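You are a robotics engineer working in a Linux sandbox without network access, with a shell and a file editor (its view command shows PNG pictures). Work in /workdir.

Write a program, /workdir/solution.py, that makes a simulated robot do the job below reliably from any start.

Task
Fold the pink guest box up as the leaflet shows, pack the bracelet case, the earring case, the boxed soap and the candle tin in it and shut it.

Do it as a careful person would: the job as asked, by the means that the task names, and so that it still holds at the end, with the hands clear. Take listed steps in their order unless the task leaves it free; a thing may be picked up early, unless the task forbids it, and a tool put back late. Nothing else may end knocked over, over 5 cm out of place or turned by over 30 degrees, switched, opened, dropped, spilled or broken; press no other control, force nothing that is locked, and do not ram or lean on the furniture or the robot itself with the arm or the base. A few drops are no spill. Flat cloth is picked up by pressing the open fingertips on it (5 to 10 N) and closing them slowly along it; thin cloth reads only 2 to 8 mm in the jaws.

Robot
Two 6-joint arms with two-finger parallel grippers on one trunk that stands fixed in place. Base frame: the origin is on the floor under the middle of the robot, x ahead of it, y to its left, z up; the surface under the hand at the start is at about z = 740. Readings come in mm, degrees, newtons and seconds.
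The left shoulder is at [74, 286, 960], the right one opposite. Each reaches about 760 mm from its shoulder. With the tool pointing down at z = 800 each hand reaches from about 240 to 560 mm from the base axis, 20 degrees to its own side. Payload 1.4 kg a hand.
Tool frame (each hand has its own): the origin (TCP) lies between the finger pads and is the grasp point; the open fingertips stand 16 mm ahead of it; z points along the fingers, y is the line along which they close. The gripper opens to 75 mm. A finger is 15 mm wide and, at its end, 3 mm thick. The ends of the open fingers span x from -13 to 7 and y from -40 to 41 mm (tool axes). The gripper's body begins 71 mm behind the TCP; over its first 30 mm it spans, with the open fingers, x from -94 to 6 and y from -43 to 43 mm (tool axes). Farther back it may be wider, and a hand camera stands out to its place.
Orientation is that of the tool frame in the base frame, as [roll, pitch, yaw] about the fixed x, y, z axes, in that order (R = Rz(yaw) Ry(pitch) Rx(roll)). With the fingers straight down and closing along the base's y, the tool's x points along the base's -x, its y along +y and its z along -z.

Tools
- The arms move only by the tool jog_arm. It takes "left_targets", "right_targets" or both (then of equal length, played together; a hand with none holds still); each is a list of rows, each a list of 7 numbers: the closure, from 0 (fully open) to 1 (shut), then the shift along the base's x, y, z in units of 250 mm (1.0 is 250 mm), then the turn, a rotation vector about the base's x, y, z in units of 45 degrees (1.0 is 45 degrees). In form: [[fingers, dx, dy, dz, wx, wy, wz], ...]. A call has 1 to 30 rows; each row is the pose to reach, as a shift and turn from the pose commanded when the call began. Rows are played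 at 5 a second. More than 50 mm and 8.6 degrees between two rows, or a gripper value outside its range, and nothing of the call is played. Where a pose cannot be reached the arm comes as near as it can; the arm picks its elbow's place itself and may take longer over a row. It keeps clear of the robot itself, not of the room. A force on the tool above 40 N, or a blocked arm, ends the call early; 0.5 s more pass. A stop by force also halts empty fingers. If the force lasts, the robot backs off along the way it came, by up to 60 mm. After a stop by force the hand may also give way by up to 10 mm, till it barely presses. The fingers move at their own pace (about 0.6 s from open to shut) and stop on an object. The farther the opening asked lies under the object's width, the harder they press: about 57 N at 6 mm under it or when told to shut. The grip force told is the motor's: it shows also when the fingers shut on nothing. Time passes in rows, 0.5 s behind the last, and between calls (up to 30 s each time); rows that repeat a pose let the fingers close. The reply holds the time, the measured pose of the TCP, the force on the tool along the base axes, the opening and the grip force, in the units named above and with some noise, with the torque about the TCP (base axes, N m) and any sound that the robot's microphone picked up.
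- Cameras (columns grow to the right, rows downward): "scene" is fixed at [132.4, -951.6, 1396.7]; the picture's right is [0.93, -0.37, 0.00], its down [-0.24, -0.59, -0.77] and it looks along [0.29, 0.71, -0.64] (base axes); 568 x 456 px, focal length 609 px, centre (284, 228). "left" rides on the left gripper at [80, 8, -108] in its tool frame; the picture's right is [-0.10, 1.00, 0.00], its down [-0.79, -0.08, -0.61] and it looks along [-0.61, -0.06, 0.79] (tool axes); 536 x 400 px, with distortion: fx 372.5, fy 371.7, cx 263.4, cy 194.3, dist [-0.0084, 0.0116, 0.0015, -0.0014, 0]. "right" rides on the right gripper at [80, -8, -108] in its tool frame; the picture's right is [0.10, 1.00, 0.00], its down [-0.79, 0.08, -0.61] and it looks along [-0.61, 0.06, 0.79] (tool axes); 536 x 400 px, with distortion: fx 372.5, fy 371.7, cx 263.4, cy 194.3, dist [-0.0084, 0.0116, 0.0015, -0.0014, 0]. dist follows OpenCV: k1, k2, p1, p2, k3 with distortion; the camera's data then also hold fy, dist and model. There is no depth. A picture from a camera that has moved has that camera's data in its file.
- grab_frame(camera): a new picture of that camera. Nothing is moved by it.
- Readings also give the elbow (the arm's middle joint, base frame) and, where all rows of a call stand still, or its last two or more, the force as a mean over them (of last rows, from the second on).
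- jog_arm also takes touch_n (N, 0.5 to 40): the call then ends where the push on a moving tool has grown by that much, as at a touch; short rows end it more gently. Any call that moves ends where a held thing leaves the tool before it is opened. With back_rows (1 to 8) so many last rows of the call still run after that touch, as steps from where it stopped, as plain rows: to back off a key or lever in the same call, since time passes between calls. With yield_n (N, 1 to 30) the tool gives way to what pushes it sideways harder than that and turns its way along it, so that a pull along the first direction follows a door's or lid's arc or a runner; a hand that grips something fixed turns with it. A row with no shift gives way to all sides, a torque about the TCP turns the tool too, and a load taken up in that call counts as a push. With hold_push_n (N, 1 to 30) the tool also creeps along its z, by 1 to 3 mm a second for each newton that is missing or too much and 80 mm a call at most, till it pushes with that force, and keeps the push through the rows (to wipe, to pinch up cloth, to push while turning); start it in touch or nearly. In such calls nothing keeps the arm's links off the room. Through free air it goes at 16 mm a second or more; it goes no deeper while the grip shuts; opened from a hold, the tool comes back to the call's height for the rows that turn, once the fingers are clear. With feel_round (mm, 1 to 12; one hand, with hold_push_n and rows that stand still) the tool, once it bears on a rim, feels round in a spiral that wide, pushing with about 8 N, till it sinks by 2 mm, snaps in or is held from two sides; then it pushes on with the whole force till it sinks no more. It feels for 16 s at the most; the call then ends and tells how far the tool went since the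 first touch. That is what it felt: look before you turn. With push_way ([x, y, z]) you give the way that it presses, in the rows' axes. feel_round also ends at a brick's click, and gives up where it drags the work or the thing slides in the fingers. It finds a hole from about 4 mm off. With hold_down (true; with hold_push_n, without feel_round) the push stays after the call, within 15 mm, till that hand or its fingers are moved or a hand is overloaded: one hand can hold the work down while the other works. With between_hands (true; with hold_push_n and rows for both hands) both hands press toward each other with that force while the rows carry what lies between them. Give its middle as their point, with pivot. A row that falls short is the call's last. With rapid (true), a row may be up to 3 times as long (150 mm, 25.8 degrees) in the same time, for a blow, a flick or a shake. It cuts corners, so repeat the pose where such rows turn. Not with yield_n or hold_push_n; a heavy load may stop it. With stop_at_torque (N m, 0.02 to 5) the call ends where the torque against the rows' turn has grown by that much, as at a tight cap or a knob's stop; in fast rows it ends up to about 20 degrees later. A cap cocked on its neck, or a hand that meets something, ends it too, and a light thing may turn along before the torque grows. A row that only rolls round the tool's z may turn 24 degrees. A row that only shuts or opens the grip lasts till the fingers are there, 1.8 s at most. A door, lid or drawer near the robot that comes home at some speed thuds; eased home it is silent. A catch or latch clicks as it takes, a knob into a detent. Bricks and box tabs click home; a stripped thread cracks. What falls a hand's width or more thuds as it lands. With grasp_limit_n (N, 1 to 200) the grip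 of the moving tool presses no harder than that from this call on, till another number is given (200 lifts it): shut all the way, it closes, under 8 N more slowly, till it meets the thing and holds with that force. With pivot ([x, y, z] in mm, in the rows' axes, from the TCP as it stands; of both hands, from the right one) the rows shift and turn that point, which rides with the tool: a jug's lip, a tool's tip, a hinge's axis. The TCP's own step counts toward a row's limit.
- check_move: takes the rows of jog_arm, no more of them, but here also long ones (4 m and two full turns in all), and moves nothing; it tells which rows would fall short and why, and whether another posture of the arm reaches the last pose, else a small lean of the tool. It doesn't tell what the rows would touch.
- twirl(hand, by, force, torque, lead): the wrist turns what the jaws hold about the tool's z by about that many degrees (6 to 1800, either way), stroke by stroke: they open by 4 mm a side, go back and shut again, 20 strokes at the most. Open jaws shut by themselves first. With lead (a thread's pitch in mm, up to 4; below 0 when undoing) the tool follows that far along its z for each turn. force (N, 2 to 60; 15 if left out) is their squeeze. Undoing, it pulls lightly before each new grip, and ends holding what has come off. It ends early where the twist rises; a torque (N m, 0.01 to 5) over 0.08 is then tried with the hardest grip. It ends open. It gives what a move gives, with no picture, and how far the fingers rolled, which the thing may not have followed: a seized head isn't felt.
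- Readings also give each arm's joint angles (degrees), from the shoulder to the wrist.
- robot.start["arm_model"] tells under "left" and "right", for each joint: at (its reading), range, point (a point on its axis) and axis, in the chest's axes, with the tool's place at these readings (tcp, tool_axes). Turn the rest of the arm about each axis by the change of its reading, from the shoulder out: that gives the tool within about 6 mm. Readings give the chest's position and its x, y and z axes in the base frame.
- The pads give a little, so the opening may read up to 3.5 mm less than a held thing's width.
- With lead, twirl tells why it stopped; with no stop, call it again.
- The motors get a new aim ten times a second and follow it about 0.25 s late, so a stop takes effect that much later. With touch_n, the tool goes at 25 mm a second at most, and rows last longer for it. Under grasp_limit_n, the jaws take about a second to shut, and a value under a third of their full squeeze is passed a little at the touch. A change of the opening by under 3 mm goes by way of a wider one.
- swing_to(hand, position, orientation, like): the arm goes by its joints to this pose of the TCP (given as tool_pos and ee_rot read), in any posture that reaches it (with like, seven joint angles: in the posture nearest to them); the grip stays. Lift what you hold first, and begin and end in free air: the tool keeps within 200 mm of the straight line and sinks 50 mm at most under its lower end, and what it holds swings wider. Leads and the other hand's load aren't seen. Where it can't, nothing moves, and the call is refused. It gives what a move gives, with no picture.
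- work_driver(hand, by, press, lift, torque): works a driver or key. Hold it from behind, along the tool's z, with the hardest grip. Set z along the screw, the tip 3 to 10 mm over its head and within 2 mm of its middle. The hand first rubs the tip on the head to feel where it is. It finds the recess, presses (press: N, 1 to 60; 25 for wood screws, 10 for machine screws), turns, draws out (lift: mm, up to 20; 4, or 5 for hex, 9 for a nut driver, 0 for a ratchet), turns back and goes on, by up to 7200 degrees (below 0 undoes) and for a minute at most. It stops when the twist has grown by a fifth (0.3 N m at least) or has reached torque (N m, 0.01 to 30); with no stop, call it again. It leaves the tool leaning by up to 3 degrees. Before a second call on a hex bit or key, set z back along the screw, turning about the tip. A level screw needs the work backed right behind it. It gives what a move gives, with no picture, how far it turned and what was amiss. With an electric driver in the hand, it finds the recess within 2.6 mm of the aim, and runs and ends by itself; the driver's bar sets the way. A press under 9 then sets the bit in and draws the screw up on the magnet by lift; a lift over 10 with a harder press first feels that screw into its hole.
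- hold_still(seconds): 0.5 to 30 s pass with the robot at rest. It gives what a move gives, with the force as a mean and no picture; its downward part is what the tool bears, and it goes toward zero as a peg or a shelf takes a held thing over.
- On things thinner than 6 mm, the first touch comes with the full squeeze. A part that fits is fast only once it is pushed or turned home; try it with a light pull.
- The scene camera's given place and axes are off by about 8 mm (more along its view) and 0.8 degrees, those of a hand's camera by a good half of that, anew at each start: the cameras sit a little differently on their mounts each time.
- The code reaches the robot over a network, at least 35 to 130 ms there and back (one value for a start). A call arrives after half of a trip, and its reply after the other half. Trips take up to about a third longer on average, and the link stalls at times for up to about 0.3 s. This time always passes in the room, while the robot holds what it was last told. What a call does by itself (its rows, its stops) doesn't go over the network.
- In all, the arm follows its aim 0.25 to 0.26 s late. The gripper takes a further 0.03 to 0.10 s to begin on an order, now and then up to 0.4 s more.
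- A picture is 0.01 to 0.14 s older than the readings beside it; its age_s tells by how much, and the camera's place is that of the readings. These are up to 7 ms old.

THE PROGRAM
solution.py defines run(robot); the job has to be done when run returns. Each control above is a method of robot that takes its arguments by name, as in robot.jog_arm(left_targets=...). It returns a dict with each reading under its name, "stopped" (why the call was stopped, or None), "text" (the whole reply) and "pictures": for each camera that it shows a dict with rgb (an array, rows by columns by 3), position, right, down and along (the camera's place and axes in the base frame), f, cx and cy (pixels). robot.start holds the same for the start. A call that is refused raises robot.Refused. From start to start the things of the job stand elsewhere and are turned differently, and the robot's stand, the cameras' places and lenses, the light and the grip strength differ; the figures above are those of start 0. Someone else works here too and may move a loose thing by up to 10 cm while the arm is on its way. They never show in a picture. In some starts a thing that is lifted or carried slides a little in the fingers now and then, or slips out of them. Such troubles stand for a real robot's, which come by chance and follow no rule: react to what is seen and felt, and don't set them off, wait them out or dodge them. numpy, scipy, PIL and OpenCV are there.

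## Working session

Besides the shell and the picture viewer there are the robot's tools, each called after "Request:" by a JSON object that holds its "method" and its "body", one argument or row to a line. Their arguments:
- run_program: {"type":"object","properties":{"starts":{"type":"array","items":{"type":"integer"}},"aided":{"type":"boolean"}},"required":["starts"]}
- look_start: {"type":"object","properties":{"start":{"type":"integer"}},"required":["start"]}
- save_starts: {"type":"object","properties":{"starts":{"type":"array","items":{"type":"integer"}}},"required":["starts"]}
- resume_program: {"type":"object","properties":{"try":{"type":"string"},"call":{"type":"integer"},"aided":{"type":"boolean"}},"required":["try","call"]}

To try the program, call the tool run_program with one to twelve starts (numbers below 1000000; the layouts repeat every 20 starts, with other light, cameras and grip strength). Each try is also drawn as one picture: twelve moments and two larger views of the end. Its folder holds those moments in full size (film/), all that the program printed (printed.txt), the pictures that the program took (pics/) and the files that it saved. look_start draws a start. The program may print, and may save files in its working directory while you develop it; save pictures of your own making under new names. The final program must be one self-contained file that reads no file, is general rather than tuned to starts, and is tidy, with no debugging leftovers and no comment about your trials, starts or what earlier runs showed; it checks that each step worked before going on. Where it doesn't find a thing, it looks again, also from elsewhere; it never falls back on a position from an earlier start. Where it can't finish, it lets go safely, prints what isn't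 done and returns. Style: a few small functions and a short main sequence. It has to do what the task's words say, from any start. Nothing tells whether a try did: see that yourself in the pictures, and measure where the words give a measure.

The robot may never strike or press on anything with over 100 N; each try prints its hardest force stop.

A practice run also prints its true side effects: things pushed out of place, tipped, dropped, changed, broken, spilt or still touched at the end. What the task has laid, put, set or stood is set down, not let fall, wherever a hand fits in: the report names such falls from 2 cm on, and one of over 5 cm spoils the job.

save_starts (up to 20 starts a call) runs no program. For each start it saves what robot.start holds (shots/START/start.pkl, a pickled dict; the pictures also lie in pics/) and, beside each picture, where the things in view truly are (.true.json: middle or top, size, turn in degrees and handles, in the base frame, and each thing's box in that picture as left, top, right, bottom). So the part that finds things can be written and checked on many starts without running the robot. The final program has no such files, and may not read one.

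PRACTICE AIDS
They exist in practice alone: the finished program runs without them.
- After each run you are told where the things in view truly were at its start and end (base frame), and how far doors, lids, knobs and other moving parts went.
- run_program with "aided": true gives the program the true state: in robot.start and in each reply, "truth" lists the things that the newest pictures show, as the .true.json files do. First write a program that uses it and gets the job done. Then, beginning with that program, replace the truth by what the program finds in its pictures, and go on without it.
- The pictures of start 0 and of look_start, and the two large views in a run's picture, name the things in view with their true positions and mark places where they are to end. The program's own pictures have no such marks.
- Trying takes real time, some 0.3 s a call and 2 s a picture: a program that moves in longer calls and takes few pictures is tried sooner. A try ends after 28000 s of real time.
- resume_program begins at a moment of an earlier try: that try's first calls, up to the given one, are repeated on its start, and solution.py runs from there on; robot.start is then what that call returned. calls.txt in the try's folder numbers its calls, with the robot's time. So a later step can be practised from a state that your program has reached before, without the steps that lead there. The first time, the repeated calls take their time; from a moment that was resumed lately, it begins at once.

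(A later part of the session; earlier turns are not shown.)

```bash
cd /workdir; cat w/dev.py; cat p/a_geom.py
```

```text
"""development harness: the parts in p/, with logging against the truth"""
import time,os,sys,pickle,glob,traceback
sys.path.insert(0,'/workdir/w')
for f in sorted(glob.glob('/workdir/p/*.py')): exec(compile(open(f).read(),f,'exec'))
np.set_printoptions(precision=1,suppress=True,linewidth=200)
LOG=open('log.txt','a') if 'runs' in os.getcwd() else sys.stdout
def note(*a): print(*a,file=LOG,flush=True)
NAMES={'right side':'near side','left side':'far side','right front ear':'near front ear','left front ear':'far front ear','right back ear':'near back ear','left back ear':'far back ear','front wall':'front','wall top':'ridge','inner wall':'inner','back wall':'back','lid':'lid','right lid wing':'near wing','left lid wing':'far wing','lid flap':'flap'}
AB={'near side':'Sn','far side':'Sf','near front ear':'Efn','far front ear':'Eff','near back ear':'Ebn','far back ear':'Ebf','front':'F','ridge':'T','inner':'I','back':'B','lid':'L','near wing':'Wn','far wing':'Wf','flap':'P'}
MEM={}; CALLS=[0]; TAG=['']; DRY='/tmp' in os.getcwd(); BOT=[None]; SHOWN={}
class Spy:
    def __init__(s,r): s.r=r; s.start=r.start; s.Refused=r.Refused; s.fresh=set(); s.take(r.start)
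    def take(s,o):
        if o.get('truth'): MEM.update({t['name']:t for t in o['truth']}); s.fresh={t['name'] for t in o['truth']}
        extra=[l for l in o.get('text','').split('\n') if l and not l.startswith(('stops so far','t:','left_','right_','chest','left joints','right joints'))]
        if extra and o is not s.start and not o.get('pictures'): note('   !',CALLS[0],extra)
        return o
    def __getattr__(s,k):
        def f(**kw):
            CALLS[0]+=1; return s.take(getattr(s.r,k)(**kw))
        return f
def box_truth(M,base,fresh=None):
    B,c=base; t=M['pink guest box']; at=B.T@(vec(*t['centre'])-c); yaw=(t['yaw']-atan2(B[1,0],B[0,0]))%360-180
    return at,yaw,t['tilt'],{v:M['pink guest box '+k]['now'] for k,v in NAMES.items() if 'pink guest box '+k in (M if fresh is None else fresh)}
def item_truth(M,base,name):
    B,c=base; t=M[name]; return B.T@(vec(*t['centre'])-c),turn(Z*(t['yaw']-atan2(B[1,0],B[0,0]))),t['tilt']
def true_box(robot): return box_truth(MEM,robot.true_base,robot.link.fresh)
def tell(robot,tag='',arm=None):
    if DRY: return
    s=''
    if arm: n=robot.now(arm); s=f"| {arm.name[0]} {n.p.round(0)} off {(n.p-arm.aim.p).round(0)} w {n.width:.0f} g {robot.reading[arm.name+'_finger_force']:.0f} f {vec(*robot.reading[arm.name+'_ft_force']).round(0)}"
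    if 'pink guest box' not in MEM or not hasattr(robot,'true_base'): return note(CALLS[0],tag,s)
    at,yaw,tilt,b=true_box(robot)
    new={k:v for k,v in b.items() if abs(v-SHOWN.get(k,0))>FINE[0]}; SHOWN.update(new)
    note(CALLS[0],tag,at[:2].round(0),f'{yaw:.0f}',tilt or '',' '.join(f'{AB[k]}={v:.0f}' for k,v in new.items()),s)
def spotted(it,at,R,how,*scores):
    r=BOT[0]; s=''
    if it.name in MEM and hasattr(r,'true_base'):
        a,T,tilt=item_truth(MEM,r.true_base,it.name); s=f"err {at-a} {(heading(R)-heading(T)+it.period/2)%it.period-it.period/2:.0f} tilt {np.degrees(np.arccos(R[2,2])):.0f}/{tilt}"+' (old)'*(it.name not in r.link.fresh)
    note('   ',how,it.name[:8],at.round(0),*(f'{v:.2f}' for v in scores),s)
def seen(robot,box,names,share,known):
    s=' '.join(f'{AB[n]}={box.bend[n]:.0f}' for n in names); head=f'{CALLS[0]} see {box.at[:2].round(0)} {box.yaw:.1f} q{share:.2f}'
    if 'pink guest box' in MEM:
        at,yaw,tilt,b=box_truth(MEM,robot.true_base)
        if b.get('ridge',0)<60: b['inner']=b.get('inner',0)+b.get('ridge',0)
        s=f'err {(box.at-at)[:2]} {box.yaw-yaw:.1f} '+' '.join(f'{AB[n]}={box.bend[n]:.0f}/{b.get(n,np.nan):.0f}' for n in names)
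    note(head,s)
def snap(robot,cam='scene'):
    if not DRY and SNAP: robot.link.grab_frame(camera=cam)
SNAP=False; FINE=[1.5]
def keep(robot,tag='end'):
    note('KEPT',tag,CALLS[0],robot.reading['t'],'cpu',round(time.process_time()))
    if not DRY: pickle.dump((CALLS[0],dict(MEM),robot.box.__dict__,[i.__dict__ for i in robot.items],getattr(robot,'true_base',None),[{**a.__dict__,'aim':a.aim and tuple(a.aim)} for a in (robot.left,robot.right)]),open(f'state_{tag}.pkl','wb'))
def restore(link,run,tag):
    link=Spy(link)
    if 'left_tool_pos' not in link.start: link.start=link.hold_still(seconds=.5)
    robot=BOT[0]=Robot(link)
    n,m,b,items,robot.true_base,arms=pickle.load(open(glob.glob(f'/workdir/runs/{run}*/state_{tag}.pkl')[0],'rb')); CALLS[0]=n; robot.box.__dict__.update(b)
    for k,v in m.items(): MEM.setdefault(k,v)
    for a,d in zip((robot.left,robot.right),arms): a.__dict__.update(d); a.aim=Aim(*a.aim)
    for a,d in zip(robot.items,items): a.at,a.R=d['at'],d['R']
    return robot
def record(robot,arm,view):
    if DRY: return
    e=dict(call=CALLS[0],arm=arm.name,tag=TAG[0],p=view.p,R=view.R,q=view.q,travel=arm.travel,free=np.packbits(view.free>0),pic={k:v for k,v in view.picture.items() if k!='rgb'},png=cv2.imencode('.png',view.picture['rgb'])[1],
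      truth={k:MEM[k] for k in MEM},fresh=set(robot.link.fresh),true_base=getattr(robot,'true_base',None),box=(robot.box.at.copy(),robot.box.yaw,dict(robot.box.bend)),items=[(i.at,i.R) for i in robot.items],card=arm.card,hand=tuple(robot.now(arm)))
    pickle.dump(e,open('views.pkl','ab'))
def load(run):
    out=[]; f=open(glob.glob(f'/workdir/runs/{run}/views.pkl')[0],'rb')
    while True:
        try: out.append(pickle.load(f))
        except EOFError: return out
def view_of(e):
    v=View({**e['pic'],'rgb':cv2.imdecode(e['png'],1)},e['p'],e['R']); v.free=np.unpackbits(e['free'])[:v.free.size].reshape(v.free.shape).astype(np.float32); v.card=e.get('card'); return v
def set_true_base(r):
    if not MEM: return
    c=vec(*MEM['pink guest box']['centre']); c[2]=752; a=[]
    for n,y in [('lid',-144.7),('lid flap',-318),('front wall',91.6),('inner wall',151.3),('wall top',144.6)]:
        if 'pink guest box '+n in MEM: a.append((y,MEM['pink guest box '+n]['pivot'][0]-c[0]))
    a=np.array(a); yaw=np.degrees(-(a[:,0]@a[:,1])/(a[:,0]@a[:,0])); r.true_base=turn(Z*yaw),c; note('TRUE base',c,round(yaw,1))
def go(r,first=0,last=99):
    for what,step,creases in STEPS[first:last]:
        trouble=attempt(r,step,creases)
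        if trouble:
            note('FAILED',what,repr(trouble),[f.name for f in traceback.extract_tb(trouble.__traceback__)]); tell(r,'end'); keep(r,'failed')
            with suppress(Failed): r.free()
            return False
    note('DONE'); return True
def begin(link):
    BOT[0]=Robot(Spy(link)); return BOT[0]
"""Folds the pink guest box, packs it and shuts it.

Places are in mm, angles in degrees.  The world frame is that of the flat blank as first
seen: origin on top of the middle of its floor, y toward the front wall, x away from the robot.
"""
from collections import namedtuple
from contextlib import suppress
from functools import cached_property
from itertools import count, product

import cv2
import numpy as np
from scipy import ndimage
from scipy.spatial.transform import Rotation

X, Y, Z = np.eye(3)
NONE = np.zeros(3)
FAR_OFF = np.array([-999 * Z])


class Failed(Exception):
    """A step could not be done."""


class HeldUp(Failed):
    """A move ended early."""


class NoRoom(Failed):
    """The hands cannot get at something where it is."""


# ---------------------------------------------------------------- geometry

def vec(*values):
    return np.array(values, float)


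def norm(v):
    return float(np.linalg.norm(v))


def sin(a):
    return np.sin(np.radians(a))


def cos(a):
    return np.cos(np.radians(a))


def atan2(y, x):
    return np.degrees(np.arctan2(y, x))


def turn(v):
    """Rotation matrix of a rotation vector in degrees."""
    return cv2.Rodrigues(np.radians(np.asarray(v, float)))[0]


def turn_of(R):
    return np.degrees(Rotation.from_matrix(R).as_rotvec())


def down(yaw=0., tilt=0., toward=0.):
    """Tool pointing down, its camera on the side opposite to yaw, its tip leading by tilt toward an azimuth."""
    return turn(vec(sin(toward), -cos(toward), 0) * tilt) @ turn(Z * yaw) @ np.diag([-1., 1, -1])


# ---------------------------------------------------------------- the blank

def mirrored(half):
    return half + [(-x, y) for x, y in half[::-1]]


def flat_panels():
    """name: (parent, point on its crease, direction away from the parent, outline) in the flat blank."""
    panels = {
        'floor': (None, (0, 0), (0, 1), mirrored([(86.5, -91.6), (86.5, 91.6)])),
        'front': ('floor', (0, 91.6), (0, 1), mirrored([(86.5, 91.6), (86.5, 144.6)])),
        'ridge': ('front', (0, 144.6), (0, 1), mirrored([(84, 144.6), (84, 151.3)])),
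        'inner': ('ridge', (0, 151.3), (0, 1), mirrored([(84, 151.3), (81, 202.4), (63, 202.4), (61, 205.4),
                                                         (31, 205.4), (29, 202.4)])),
        'back': ('floor', (0, -91.6), (0, -1), mirrored([(86.5, -144.8), (86.5, -91.6)])),
        'lid': ('back', (0, -144.8), (0, -1), mirrored([(82.2, -318), (82.2, -144.8)])),
        'flap': ('lid', (0, -318), (0, -1), mirrored([(66, -364.2), (78, -318)]))}
    wing = [(82.2, -149.5), (82.2, -312.5), (127.8, -294.4), (127.8, -198), (115.5, -176.4), (99.8, -157.4)]
    ear = [(89.5, 88), (138, 88), (138, 128), (128, 148.2), (89.5, 148.2)]
    for where, s in (('far', 1), ('near', -1)):
        side = where + ' side'
        panels[side] = ('floor', (s * 86.5, 0), (s, 0),
                        [(s * 86.5, -88), (s * 139.9, -88), (s * 139.9, 88), (s * 86.5, 88)][::s])
        panels[where + ' wing'] = ('lid', (s * 82.2, -245), (s, 0), [(s * x, y) for x, y in wing][::s])
        for end, e in (('front', 1), ('back', -1)):
            panels[f'{where} {end} ear'] = (side, (s * 114, e * 88), (0, e), [(s * x, e * y) for x, y in ear][::s * e])
    return {name: (parent, vec(*at, 0), vec(*out, 0), np.array([(*p, 0.) for p in outline]))
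            for name, (parent, at, out, outline) in panels.items()}


PANELS = flat_panels()
CARD = 3.


def family(name):
    """A panel and all that hang on it."""
    return [name] + [member for child in PANELS if PANELS[child][0] == name for member in family(child)]


class Box:
    """Where the blank lies and how far each crease is bent."""

    def __init__(self):
        self.at = np.zeros(3)
        self.yaw = 0.
        self.bend = dict.fromkeys(PANELS, 0.)

    def state(self, names):
        return vec(*self.at[:2], self.yaw, *(self.bend[name] for name in names))

    def varied(self, state, names):
        """The box at another place and yaw, and with other bends of the named creases."""
        box = Box()
        box.at, box.yaw, box.bend = vec(*state[:2], 0), state[2], {**self.bend, **dict(zip(names, state[3:]))}
        return box

    def way(self, *v):
        return turn(Z * self.yaw) @ vec(*v)

    def place(self, *p):
        return self.at + self.way(*p)

    def frames(self, **bends):
        """name: (R, t) that carry each panel from the flat blank to the world."""
        bend, frames = {**self.bend, **bends}, {None: (turn(Z * self.yaw), self.at)}
        for name, (parent, at, out, _) in PANELS.items():
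            R, t = frames[parent]
            fold, hinge = turn(vec(out[1], -out[0], 0) * bend[name]), at - Z * CARD / 2
            frames[name] = R @ fold, t + R @ (hinge - fold @ hinge)
        return frames

    def point(self, name, *p, **bends):
        """Where a point of the flat blank has come to."""
        R, t = self.frames(**bends)[name]
        return R @ vec(*p) + t

    def rims(self, names=PANELS, **bends):
        """Points along the edges of some panels."""
        frames, points = self.frames(**bends), []
        for name in names:
            (R, t), outline = frames[name], PANELS[name][3]
            for a, b in zip(outline, np.roll(outline, -1, 0)):
                points.append(np.linspace(a, b, int(norm(b - a) / 10) + 2) @ R.T + t)
        return np.vstack(points)


class Item:
    """One of the things to pack: its middle, and its axes along its length, width and height."""

    def __init__(self, name, size, tint, place):
        self.name, self.size, self.tint, self.place = name, vec(*size), tint, place
        self.at, self.R = None, np.eye(3)
        self.seat = None  # its middle and axes in the hand that holds it
        self.round = 'tin' in name
        self.period = 1 if self.round else 90 if size[0] == size[1] else 180  # it looks the same when turned by this

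    def outline(self, step=8):
        """Points round the item at half its height, in its own axes."""
        if self.round:
            return np.array([(cos(a), sin(a), 0) for a in np.arange(0, 360, 2.25 * step)]) * self.size / 2
        corners = np.array([(1, 1, 0), (-1, 1, 0), (-1, -1, 0), (1, -1, 0)]) * self.size / 2
        return np.vstack([np.linspace(a, b, int(norm(b - a) / step) + 1, endpoint=False)
                          for a, b in zip(corners, np.roll(corners, -1, 0))])

    def rim(self):
        """Points on its top."""
        if self.at is None:
            return np.zeros((0, 3))
        return np.vstack([self.outline() * k + Z * self.size[2] / 2 for k in (1, .5)]) @ self.R.T + self.at


def things_to_pack():
    """The items: their sizes, their shares of red and of blue against the card's, and their places in the box."""
    return [Item('bracelet case', (115, 40, 22), (-.22, -.14), (0, 2)),
            Item('earring case', (46, 46, 26), (-.24, .07), (-36, -49)),
            Item('boxed soap', (65, 42, 22), (-.33, -.13), (0, 49)),
            Item('candle tin', (54, 54, 26), (-.16, -.3), (32, -52))]


def distance(a, b):
    """Least distance between two sets of points, seen from above."""
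    return np.linalg.norm(a[:, None, :2] - b[:, :2], axis=2).min(initial=999)


def heading(R):
    return atan2(R[1, 0], R[0, 0])
```

```bash
cd /workdir; cat p/b_arm.py
```

```text
# ---------------------------------------------------------------- the arms

LOWEST, HIGHEST = vec(-148, -88, 2, -88, 2, -118), vec(173, 118, 175, 88, 178, 118)
STIFFNESS = vec(1.35, 1.35, 1.35, .2, .2, .2)  # N m per degree
LASH = vec(.155, .03, .03, .07, .04, .04)  # how far a joint trails its reading
TIP = vec(0, 0, 15.5)
OPEN = 75.
BOARD = 752.  # about how high the blank lies
# Errors of an arm's readings: base shift and turn, joint offsets, camera shift and turn, sag per N m.
USUAL_ERRORS = np.r_[np.zeros(18), 0, .03, .03, .4, .65, 0]
ERROR_SPREAD = vec(25, 25, 8, 1.2, 1.2, 4, .5, 2, 2, 3, 3, 3, 5, 5, 5, .45, .45, .45, .001, .05, .1, .3, .2, .001)
# Balls that cover an arm: link, centre, radius, and 1 for a pair on the fingers, 2 for a fixed pair.
BALLS = [(6, 5, 4, 13, 1, 1), (6, -5, 17, -13, 1, 1), (6, 2, 21, -45, 6, 1), (6, -24, 14, -34, 1, 1),
         (6, -69, 15, -47, 4, 1), (6, -23, 21, -67, 3, 1), (6, 1, 32, -76, 4, 2), (6, -83, 35, -83, 5, 2),
         (6, -40, 37, -86, 5, 2), (6, -42, 0, -135, 24, 0), (6, -45, 0, -152, 30, 0), (6, 90, 0, -118, 8, 0),
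         (6, 35, 0, -111, 8, 0), (4, -60, 0, 0, 35, 0), (4, 0, 0, -5, 32, 0), (3, 8, 0, 8, 43, 0),
         (2, 0, 0, 0, 45, 0)] + [(2, -60, 0, z, 34, 0) for z in (50, 100, 150, 200)]
BALLS = np.array([(link, x, y * s, z, r, s * (pair == 1)) for link, x, y, z, r, pair in BALLS
                  for s in ((1, -1) if pair else (1,))], float)
RADII = BALLS[:, 4]
TRUNK = np.array(list(product(np.linspace(-60, 163, 8), range(-420, 421, 30), (784, 864))))

# What a hand is to do: the place midway between its fingertips, its orientation and opening, the force
# that it exerts and where along the closing line, and in how many rows it gets there (0: by the distance).
Aim = namedtuple('Aim', 'p R width force lever rows', defaults=(OPEN, NONE, 0., 0))


class Arm:
    """Kinematics of one arm, with the errors of its readings as calibrated."""

    def __init__(self, name):
        self.name, self.sign = name, 1. if name == 'right' else -1.
        s = self.sign
        self.axes = np.array([Z * s, Y, Y, Y, X * s, Z * s])
        self.pivots = np.array([[60, 0, 960], [80, 0, 960], [80, 0, 1224], [20, 0, 1469], [20, 0, 1543],
                                [20, 0, 1578], [64, 0, 1709.3]]) - Y * 300 * s
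        self.mount = vec(80, -8 * s, -108), turn(-Z * 5.57 * s) @ turn(-Y * 37.58) @ turn(Z * 90)
        self.base = np.eye(3), BOARD * Z
        self.errors = USUAL_ERRORS
        self.travel = np.zeros(6)
        self.q = self.aim = self.card = None

    def links(self, q):
        """Orientation and origin of each link, the tool last, in the base frame."""
        R, t, Rs, ts = np.eye(3), NONE, [], []
        for axis, pivot, angle in zip(self.axes, self.pivots, q - vec(0, 0, 0, 0, 90, 0)):
            ts.append(R @ pivot + t)
            R = R @ turn(axis * angle)
            t = ts[-1] - R @ pivot
            Rs.append(R)
        return np.array(Rs + [R]), np.array(ts + [R @ self.pivots[6] + t])

    def pose(self, q):
        Rs, ts = self.links(q)
        return ts[6], Rs[6]

    def angles(self, p, R):
        """Joint angles for a pose of the TCP in the base frame, and the reach that is left."""
        x, y, z = p - R @ vec(44, 0, 166.3) - self.pivots[0]
        M = turn(-Z * atan2(y, x)) @ R
        pitch = atan2(M[0, 2], M[2, 2]) % 360
        r, z = np.hypot(x, y) - 20 - 74 * sin(pitch), z - 74 * cos(pitch)
        elbow = np.degrees(np.arccos(np.clip((r * r + z * z - 264 ** 2 - 252.24 ** 2) / (2 * 264 * 252.24), -1, 1)))
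        shoulder = atan2(r, z) - atan2(252.24 * sin(elbow), 264 + 252.24 * cos(elbow))
        q = vec(self.sign * atan2(y, x), shoulder, elbow + 13.76, pitch - shoulder - elbow - 13.76,
                90 - self.sign * np.degrees(np.arcsin(np.clip(M[1, 2], -1, 1))), self.sign * atan2(M[1, 0], M[1, 1]))
        return q, 512 - np.hypot(r, z)

    def torques(self, q, loads):
        """Joint torques of forces, given as (last joint that bears it, place, force)."""
        Rs, ts = self.links(q)
        axes, torques = np.einsum('kij,kj->ki', Rs[:6], self.axes), np.zeros(6)
        for last, place, force in loads(Rs, ts):
            torques[:last + 1] += (np.cross(force, axes) * (place - ts[:6])).sum(1)[:last + 1] / 1000
        return torques

    def weight(self, q):
        return self.torques(q, lambda Rs, ts: [
            (1, (ts[1] + ts[2]) / 2, -12.75 * Z), (2, (ts[2] + ts[3]) / 2, -9.81 * Z), (3, ts[3], -3.92 * Z),
            (4, ts[4], -3.92 * Z), (5, ts[6] + Rs[6] @ vec(-44, 0, -100), -7.85 * Z)])

    def to_world(self, errors=None):
        e = self.errors if errors is None else errors
        R = turn(e[3:6]) @ self.base[0].T
        return R, e[:3] - R @ self.base[1]

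    def tool(self, q, travel=0., errors=None, weight=None):
        """Where the tool truly is in the world at these readings."""
        e = self.errors if errors is None else errors
        p, R = self.pose(q + e[6:12] + e[18:] * (self.weight(q) if weight is None else weight) - LASH * travel)
        B, t = self.to_world(e)
        return B @ p + t, B @ R

    def camera(self, q, travel, errors=None, weight=None):
        e = self.errors if errors is None else errors
        p, R = self.tool(q, travel, e, weight)
        return p + R @ (self.mount[0] + e[12:15]), R @ turn(e[15:18]) @ self.mount[1]

    def solve(self, aim):
        """True joint angles at an aim, those to command for it, and the room left to the arm's limits."""
        B, t = self.to_world()
        true, reach = self.angles(B.T @ (aim.p - aim.R @ TIP - t), B.T @ aim.R)
        q = true - self.errors[6:12]
        q = q - self.errors[18:] * self.weight(q)
        if aim.force.any():
            point = TIP + Y * aim.lever
            q = q + self.torques(true, lambda Rs, ts: [(5, ts[6] + Rs[6] @ point, B.T @ aim.force)]) / STIFFNESS
        return true, q, min(3 * reach, 3 * min((q - LOWEST).min(), (HIGHEST - q).min(), q[2] - 22))

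    def balls(self, q, width):
        Rs, ts = self.links(q)
        link = BALLS[:, 0].astype(int)
        return np.einsum('kij,kj->ki', Rs[link], BALLS[:, 1:4] + BALLS[:, 5:] * Y * width / 2) + ts[link]

    def room(self, pairs):
        """How far the balls of the arm, as it lies and as commanded, are from the trunk, the leaflet and the table."""
        B, t = self.to_world()
        trunk = np.hypot(np.maximum(pairs[..., 0] - 155, 0), np.maximum(abs(pairs[..., 2] - 823) - 39, 0))
        x, y, z = np.moveaxis(pairs[..., 0, :, :] @ B.T + t, -1, 0)
        leaflet = np.maximum((235 - x) * cos(20) + z * sin(20), y - 170)
        return min((trunk - RADII).min() - 12, (leaflet - RADII).min() - 8, (z - RADII)[..., BALLS[:, 5] == 0].min() - 8)

    def survey(self, aims, things=None):
        """The room that the arm has by itself through these aims, and its balls as it lies and as commanded."""
        room, balls = 99., []
        for aim in aims:
            true, q, slack = self.solve(aim)
            if slack < 0:
                return slack - 100, None
            pair = np.array([self.balls(true, aim.width), self.balls(q, aim.width)])
            room = min(room, slack + 5, self.room(pair))
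            if things is not None:
                room = min(room, hand_gap(aim, things) + 5)
            balls.append(pair)
        return room, np.array(balls)


def hand_gap(aim, points):
    """Least distance from the fingers, the gripper's body and the camera to some points."""
    x, y, z = ((points - aim.p) @ aim.R + TIP).T
    up, out = 15.5 - z, abs(y) - aim.width / 2
    finger = np.max([-up, x - 7, (-x - 6 - .93 * up) * .73, -out, out - np.maximum(2 + .16 * up, .37 * up - 1.2),
                     up - 87], 0)
    body = np.max([z + 71, -z - 230, x - 6, -94 - x, abs(y) - 45], 0)
    camera = np.max([z + 88, -z - 145, x - 105, -x, abs(y) - 32], 0)
    return min(finger.min(), body.min(), camera.min())


def arm_gap(a, b):
    """Least distance between two arms, each given by its balls at several aims."""
    gaps = np.linalg.norm(a[:, None, :, :, None] - b[None, :, :, None], axis=-1) - RADII[:, None] - RADII
    return gaps.min() - 14


def between(a, b, t):
    return Aim(a.p + (b.p - a.p) * t, turn(turn_of(b.R @ a.R.T) * t) @ a.R, a.width + (b.width - a.width) * t,
               a.force + (b.force - a.force) * t, a.lever + (b.lever - a.lever) * t)


def raised(aim, height):
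    return aim._replace(p=vec(*aim.p[:2], max(aim.p[2], height)), force=NONE, rows=0)


class Robot:
    """Moves the two arms by aims in the world frame."""

    def __init__(self, link):
        self.link, self.reading = link, link.start
        self.left, self.right = Arm('left'), Arm('right')
        self.box = Box()
        self.items = things_to_pack()
        self.clicks, self.holder = 0, None
        for arm in (self.left, self.right):
            self.settle(arm)

    def other(self, arm):
        return self.left if arm is self.right else self.right

    def nearer(self, place):
        """The arm on whose side a place lies."""
        return self.left if place[1] > self.box.at[1] - 30 else self.right

    def width(self, arm):
        return self.reading[arm.name + '_width']

    def joints(self, arm):
        R = Rotation.from_euler('xyz', self.reading[arm.name + '_ee_rot'], degrees=True).as_matrix()
        return arm.angles(vec(*self.reading[arm.name + '_tool_pos']), R)[0]

    def now(self, arm):
        p, R = arm.tool(self.joints(arm), arm.travel)
        return Aim(p + R @ TIP, R, min(OPEN, self.width(arm)))

    def settle(self, arm):
        """Takes the measured pose as the commanded one."""
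        arm.q, arm.aim = self.joints(arm), self.now(arm)

    def heed(self, reading):
        """Takes a reply in, and raises HeldUp if the robot was stopped."""
        self.reading = reading
        self.clicks += reading['text'].count('click')
        if reading['stopped']:
            for arm in (self.left, self.right):
                self.settle(arm)
            raise HeldUp(reading['stopped'])

    def play(self, arm, rows, **options):
        """Plays rows of (joint angles, opening), cut to the length that the robot takes."""
        steps, q, longest = [], arm.q, 2.8 if options.get('rapid') else 1
        for goal, width in rows:
            for n in count(1):
                way = [q + (goal - q) * k / n for k in range(n + 1)]
                poses = [arm.pose(q) for q in way]
                if all(max(norm(p1 - p0) / 44, norm(turn_of(R1 @ R0.T)) / 8.1) < longest
                       for (p0, R0), (p1, R1) in zip(poses, poses[1:])):
                    break
            steps += [(q, width) for q in way[1:]]
            q = goal
        for first in range(0, len(steps), 30):
            (p0, R0), targets = arm.pose(arm.q), []
            for q, width in steps[first:first + 30]:
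                p, R = arm.pose(q)
                targets.append([float(np.clip(1 - width / OPEN, 0, 1)), *((p - p0) / 250).tolist(),
                                *(turn_of(R @ R0.T) / 45).tolist()])
                arm.travel, arm.q = np.clip(arm.travel + (q - arm.q) / .4, -1, 1), q
            self.heed(self.link.jog_arm(**{arm.name + '_targets': targets}, **options))
            if 'out of reach' in self.reading['text']:
                self.settle(arm)
                raise HeldUp(f'the {arm.name} arm fell short')

    def trace(self, arm, start, aims, pace=14):
        """Rows along straight lines through the aims."""
        rows, least = [], min(-8, arm.solve(start)[2] - 5)
        for aim in aims:
            n = aim.rows or int(max(norm(aim.p - start.p) / pace, norm(turn_of(aim.R @ start.R.T)) / 7.5,
                                    norm(aim.force - start.force) / 6) + 1)
            for k in range(1, n + 1):
                step = between(start, aim, k / n)
                _, q, slack = arm.solve(step)
                if slack < least:
                    raise NoRoom(f'the {arm.name} arm does not reach')
                rows.append((q, step.width))
            start = aim
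        return rows

    def move(self, arm, *aims, pace=14, **options):
        rows = self.trace(arm, arm.aim, aims, pace)
        arm.aim = aims[-1]._replace(rows=0)
        self.play(arm, rows, **options)

    def shut(self, arm, force, *aims):
        """Shuts the jaws with a limited force, moving through the aims or else at rest."""
        rows = self.trace(arm, arm.aim, aims or [arm.aim._replace(rows=3)])
        arm.aim = (aims[-1] if aims else arm.aim)._replace(width=0., rows=0)
        self.play(arm, [(q, 0.) for q, _ in rows], grasp_limit_n=force)
        for _ in range(5):
            if self.reading[arm.name + '_finger_force'] < .6 * min(force, 40):
                note('   closing', round(self.width(arm)), self.reading[arm.name + '_finger_force'])
                self.wait(.5)

    def swing(self, arm, aim):
        """Goes to an aim in free air by an absolute command, so that the commanded pose is known exactly."""
        q = arm.solve(aim)[1]
        p, R = arm.pose(q)
        try:
            self.heed(self.link.swing_to(hand=arm.name, position=p.tolist(), like=np.insert(q, 2, 0).tolist(),
                                         orientation=Rotation.from_matrix(R).as_euler('xyz', degrees=True).tolist()))
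        except self.link.Refused:
            raise HeldUp(f'the {arm.name} arm could not swing') from None
        arm.q, arm.aim = q, aim._replace(width=arm.aim.width, rows=0)

    def home_in(self, arm):
        """Shifts the command until the hand stands at its aim; gives the shift."""
        aim, shift = arm.aim, NONE
        for _ in range(3):
            miss = (aim.p - self.now(arm).p) * (1, 1, 0)
            if norm(miss) < 1.2:
                break
            shift = shift + miss
            self.move(arm, aim._replace(p=aim.p + shift, rows=2))
        note('   home', shift, aim.p - self.now(arm).p)
        return shift

    def wait(self, seconds):
        self.heed(self.link.hold_still(seconds=seconds))

    def free(self):
        """Lets go of the box, lifts both hands clear and makes their commanded poses known again."""
        for arm in sorted((self.left, self.right), key=lambda arm: norm(arm.aim.force)):
            loose = arm.aim._replace(width=0. if arm is self.holder else min(OPEN, self.width(arm) + 14), force=NONE, rows=4)
            self.move(arm, loose, self.highest(arm, loose, self.clearance(loose.p, loose.p)))
            self.swing(arm, arm.aim)

    def lying(self, arm):
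        """The balls of an arm as it stands."""
        return np.array([[arm.balls(arm.solve(arm.aim)[0], arm.aim.width), arm.balls(arm.q, arm.aim.width)]])

    def in_world(self, arm):
        """The balls of an arm in the world."""
        B, t = arm.to_world()
        return self.lying(arm)[0, 0] @ B.T + t

    def fly(self, arm, aim, over=None):
        """Up, across by the joints and down to the aim; round the other arm if that is in the way."""
        if arm.solve(aim)[2] < -8:
            raise NoRoom(f'the {arm.name} arm does not reach')
        over = self.clearance(arm.aim.p, aim.p) if over is None else over
        start, end = self.highest(arm, arm.aim, over), self.highest(arm, aim, over)
        best = None
        for ahead, aside in ((0, 0), (40, 0), (0, 60), (40, 60), (0, 120), (80, 0)):
            detour = [a._replace(p=a.p + vec(ahead, -aside * arm.sign, 0)) for a in (start, end) if ahead or aside]
            _, qs, slacks = zip(*map(arm.solve, [start, *detour, end]))
            way = np.array([[arm.balls(a + (b - a) * t, max(aim.width, arm.aim.width))] * 2
                            for a, b in zip(qs, qs[1:]) for t in np.linspace(0, 1, 9)])
            room = min(arm_gap(way, self.lying(self.other(arm))), arm.room(way), *slacks[1:-1])
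            if best is None or room > best[0] + 3:
                best = room, qs
            if room > 0:
                break
        loose = [arm.aim._replace(force=NONE)] if arm.aim.force.any() else []
        rows = self.trace(arm, arm.aim, loose + [start], 28) if start.p[2] > arm.aim.p[2] + 1 or loose else []
        rows += [(q, aim.width) for q in best[1][1:]]
        if end.p[2] > aim.p[2] + 1:
            rows += self.trace(arm, end, [aim._replace(rows=0)], 22)
        arm.aim = aim._replace(rows=0)
        try:
            self.play(arm, rows)
        except HeldUp:
            if self.reading['stopped']:
                raise
            self.swing(arm, end)
            self.move(arm, aim._replace(rows=0))

    def clearance(self, a, b):
        """The height at which a hand passes over all that lies between two places."""
        points = self.things()
        near = np.linalg.norm(points[:, None, :2] - np.linspace(a, b, 9)[:, :2], axis=2).min(1) < 110
        return points[near, 2].max(initial=30) + 36

    @staticmethod
    def highest(arm, aim, height):
        """The aim raised to a height, or as near to it as the arm reaches."""
        while arm.solve(raised(aim, height))[2] < 0 and height > aim.p[2]:
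            height -= 8
        return raised(aim, height)

    def in_base(self, arm):
        """Where the box is for an arm."""
        handy = vec(380, -60 * arm.sign, 800)
        return handy + (self.box.at - arm.tool(arm.angles(handy, down())[0])[0]) @ arm.to_world()[0]

    def rest(self, arm, aside=250):
        """The aim at which a hand waits beside the box."""
        (B, t), (x, y, _) = arm.to_world(), self.in_base(arm)
        place = B @ vec(np.clip(x - 60, 290, 380), y - aside * arm.sign, 0) + t
        return Aim(vec(*place[:2], max(130, self.things()[:, 2].max() + 35)), B @ down(), arm.aim.width)

    def park(self, arm):
        rest = self.rest(arm)
        if norm(rest.p - arm.aim.p) > 30 or norm(turn_of(rest.R @ arm.aim.R.T)) > 10:
            self.fly(arm, rest)

    def park_both(self, first):
        for arm in (first, self.other(first)):
            self.park(arm)

    def things(self, box=True, but=None):
        """Points that a hand has to keep off."""
        rims = self.box.rims()
        return np.vstack([FAR_OFF, rims[(rims[:, 2] > 22) & box]] + [item.rim() for item in self.items if item is not but])

    def choose(self, plans, things=None, holds=None, least=-8, enough=18):
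        """Of plans, given as (arm, aims), the one that leaves most room; with holds, also the other hand's aim.

        Without holds, the other hand steps aside if it has to."""
        best, others, near = (-np.inf, None, None, None), {}, self.things()
        for rank, (arm, aims) in enumerate(plans):
            if best[0] > enough - .01 * rank:
                break
            other = self.other(arm)
            room, balls = arm.survey(aims[::max(1, len(aims) // 6)] + aims[-1:], things)
            if arm not in others and room > -50:
                ways = holds(other) if holds else [self.rest(other, d) for d in (250, 330, 420) if not other.aim.force.any()]
                others[arm] = [(99., self.lying(other), None)] * (not holds) + [(*other.survey([a], near), a) for a in ways]
            for place, (own, other_balls, hold) in enumerate(others.get(arm, ())):
                cost = .01 * (rank + place) + 3 * (place > 0 and not holds)
                if min(room, own, enough) - cost > max(best[0], -50):
                    score = min(room, own, arm_gap(balls, other_balls), enough) - cost
                    if score > best[0]:
                        best = score, arm, aims, hold
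        room, arm, aims, hold = best
        if room < min(enough, 12) - 3.5: note('room', arm and arm.name, round(room, 2))
        if room < least:
            raise NoRoom('the hands have no room')
        if hold and not holds:
            self.fly(self.other(arm), hold)
        return arm, aims, hold
```

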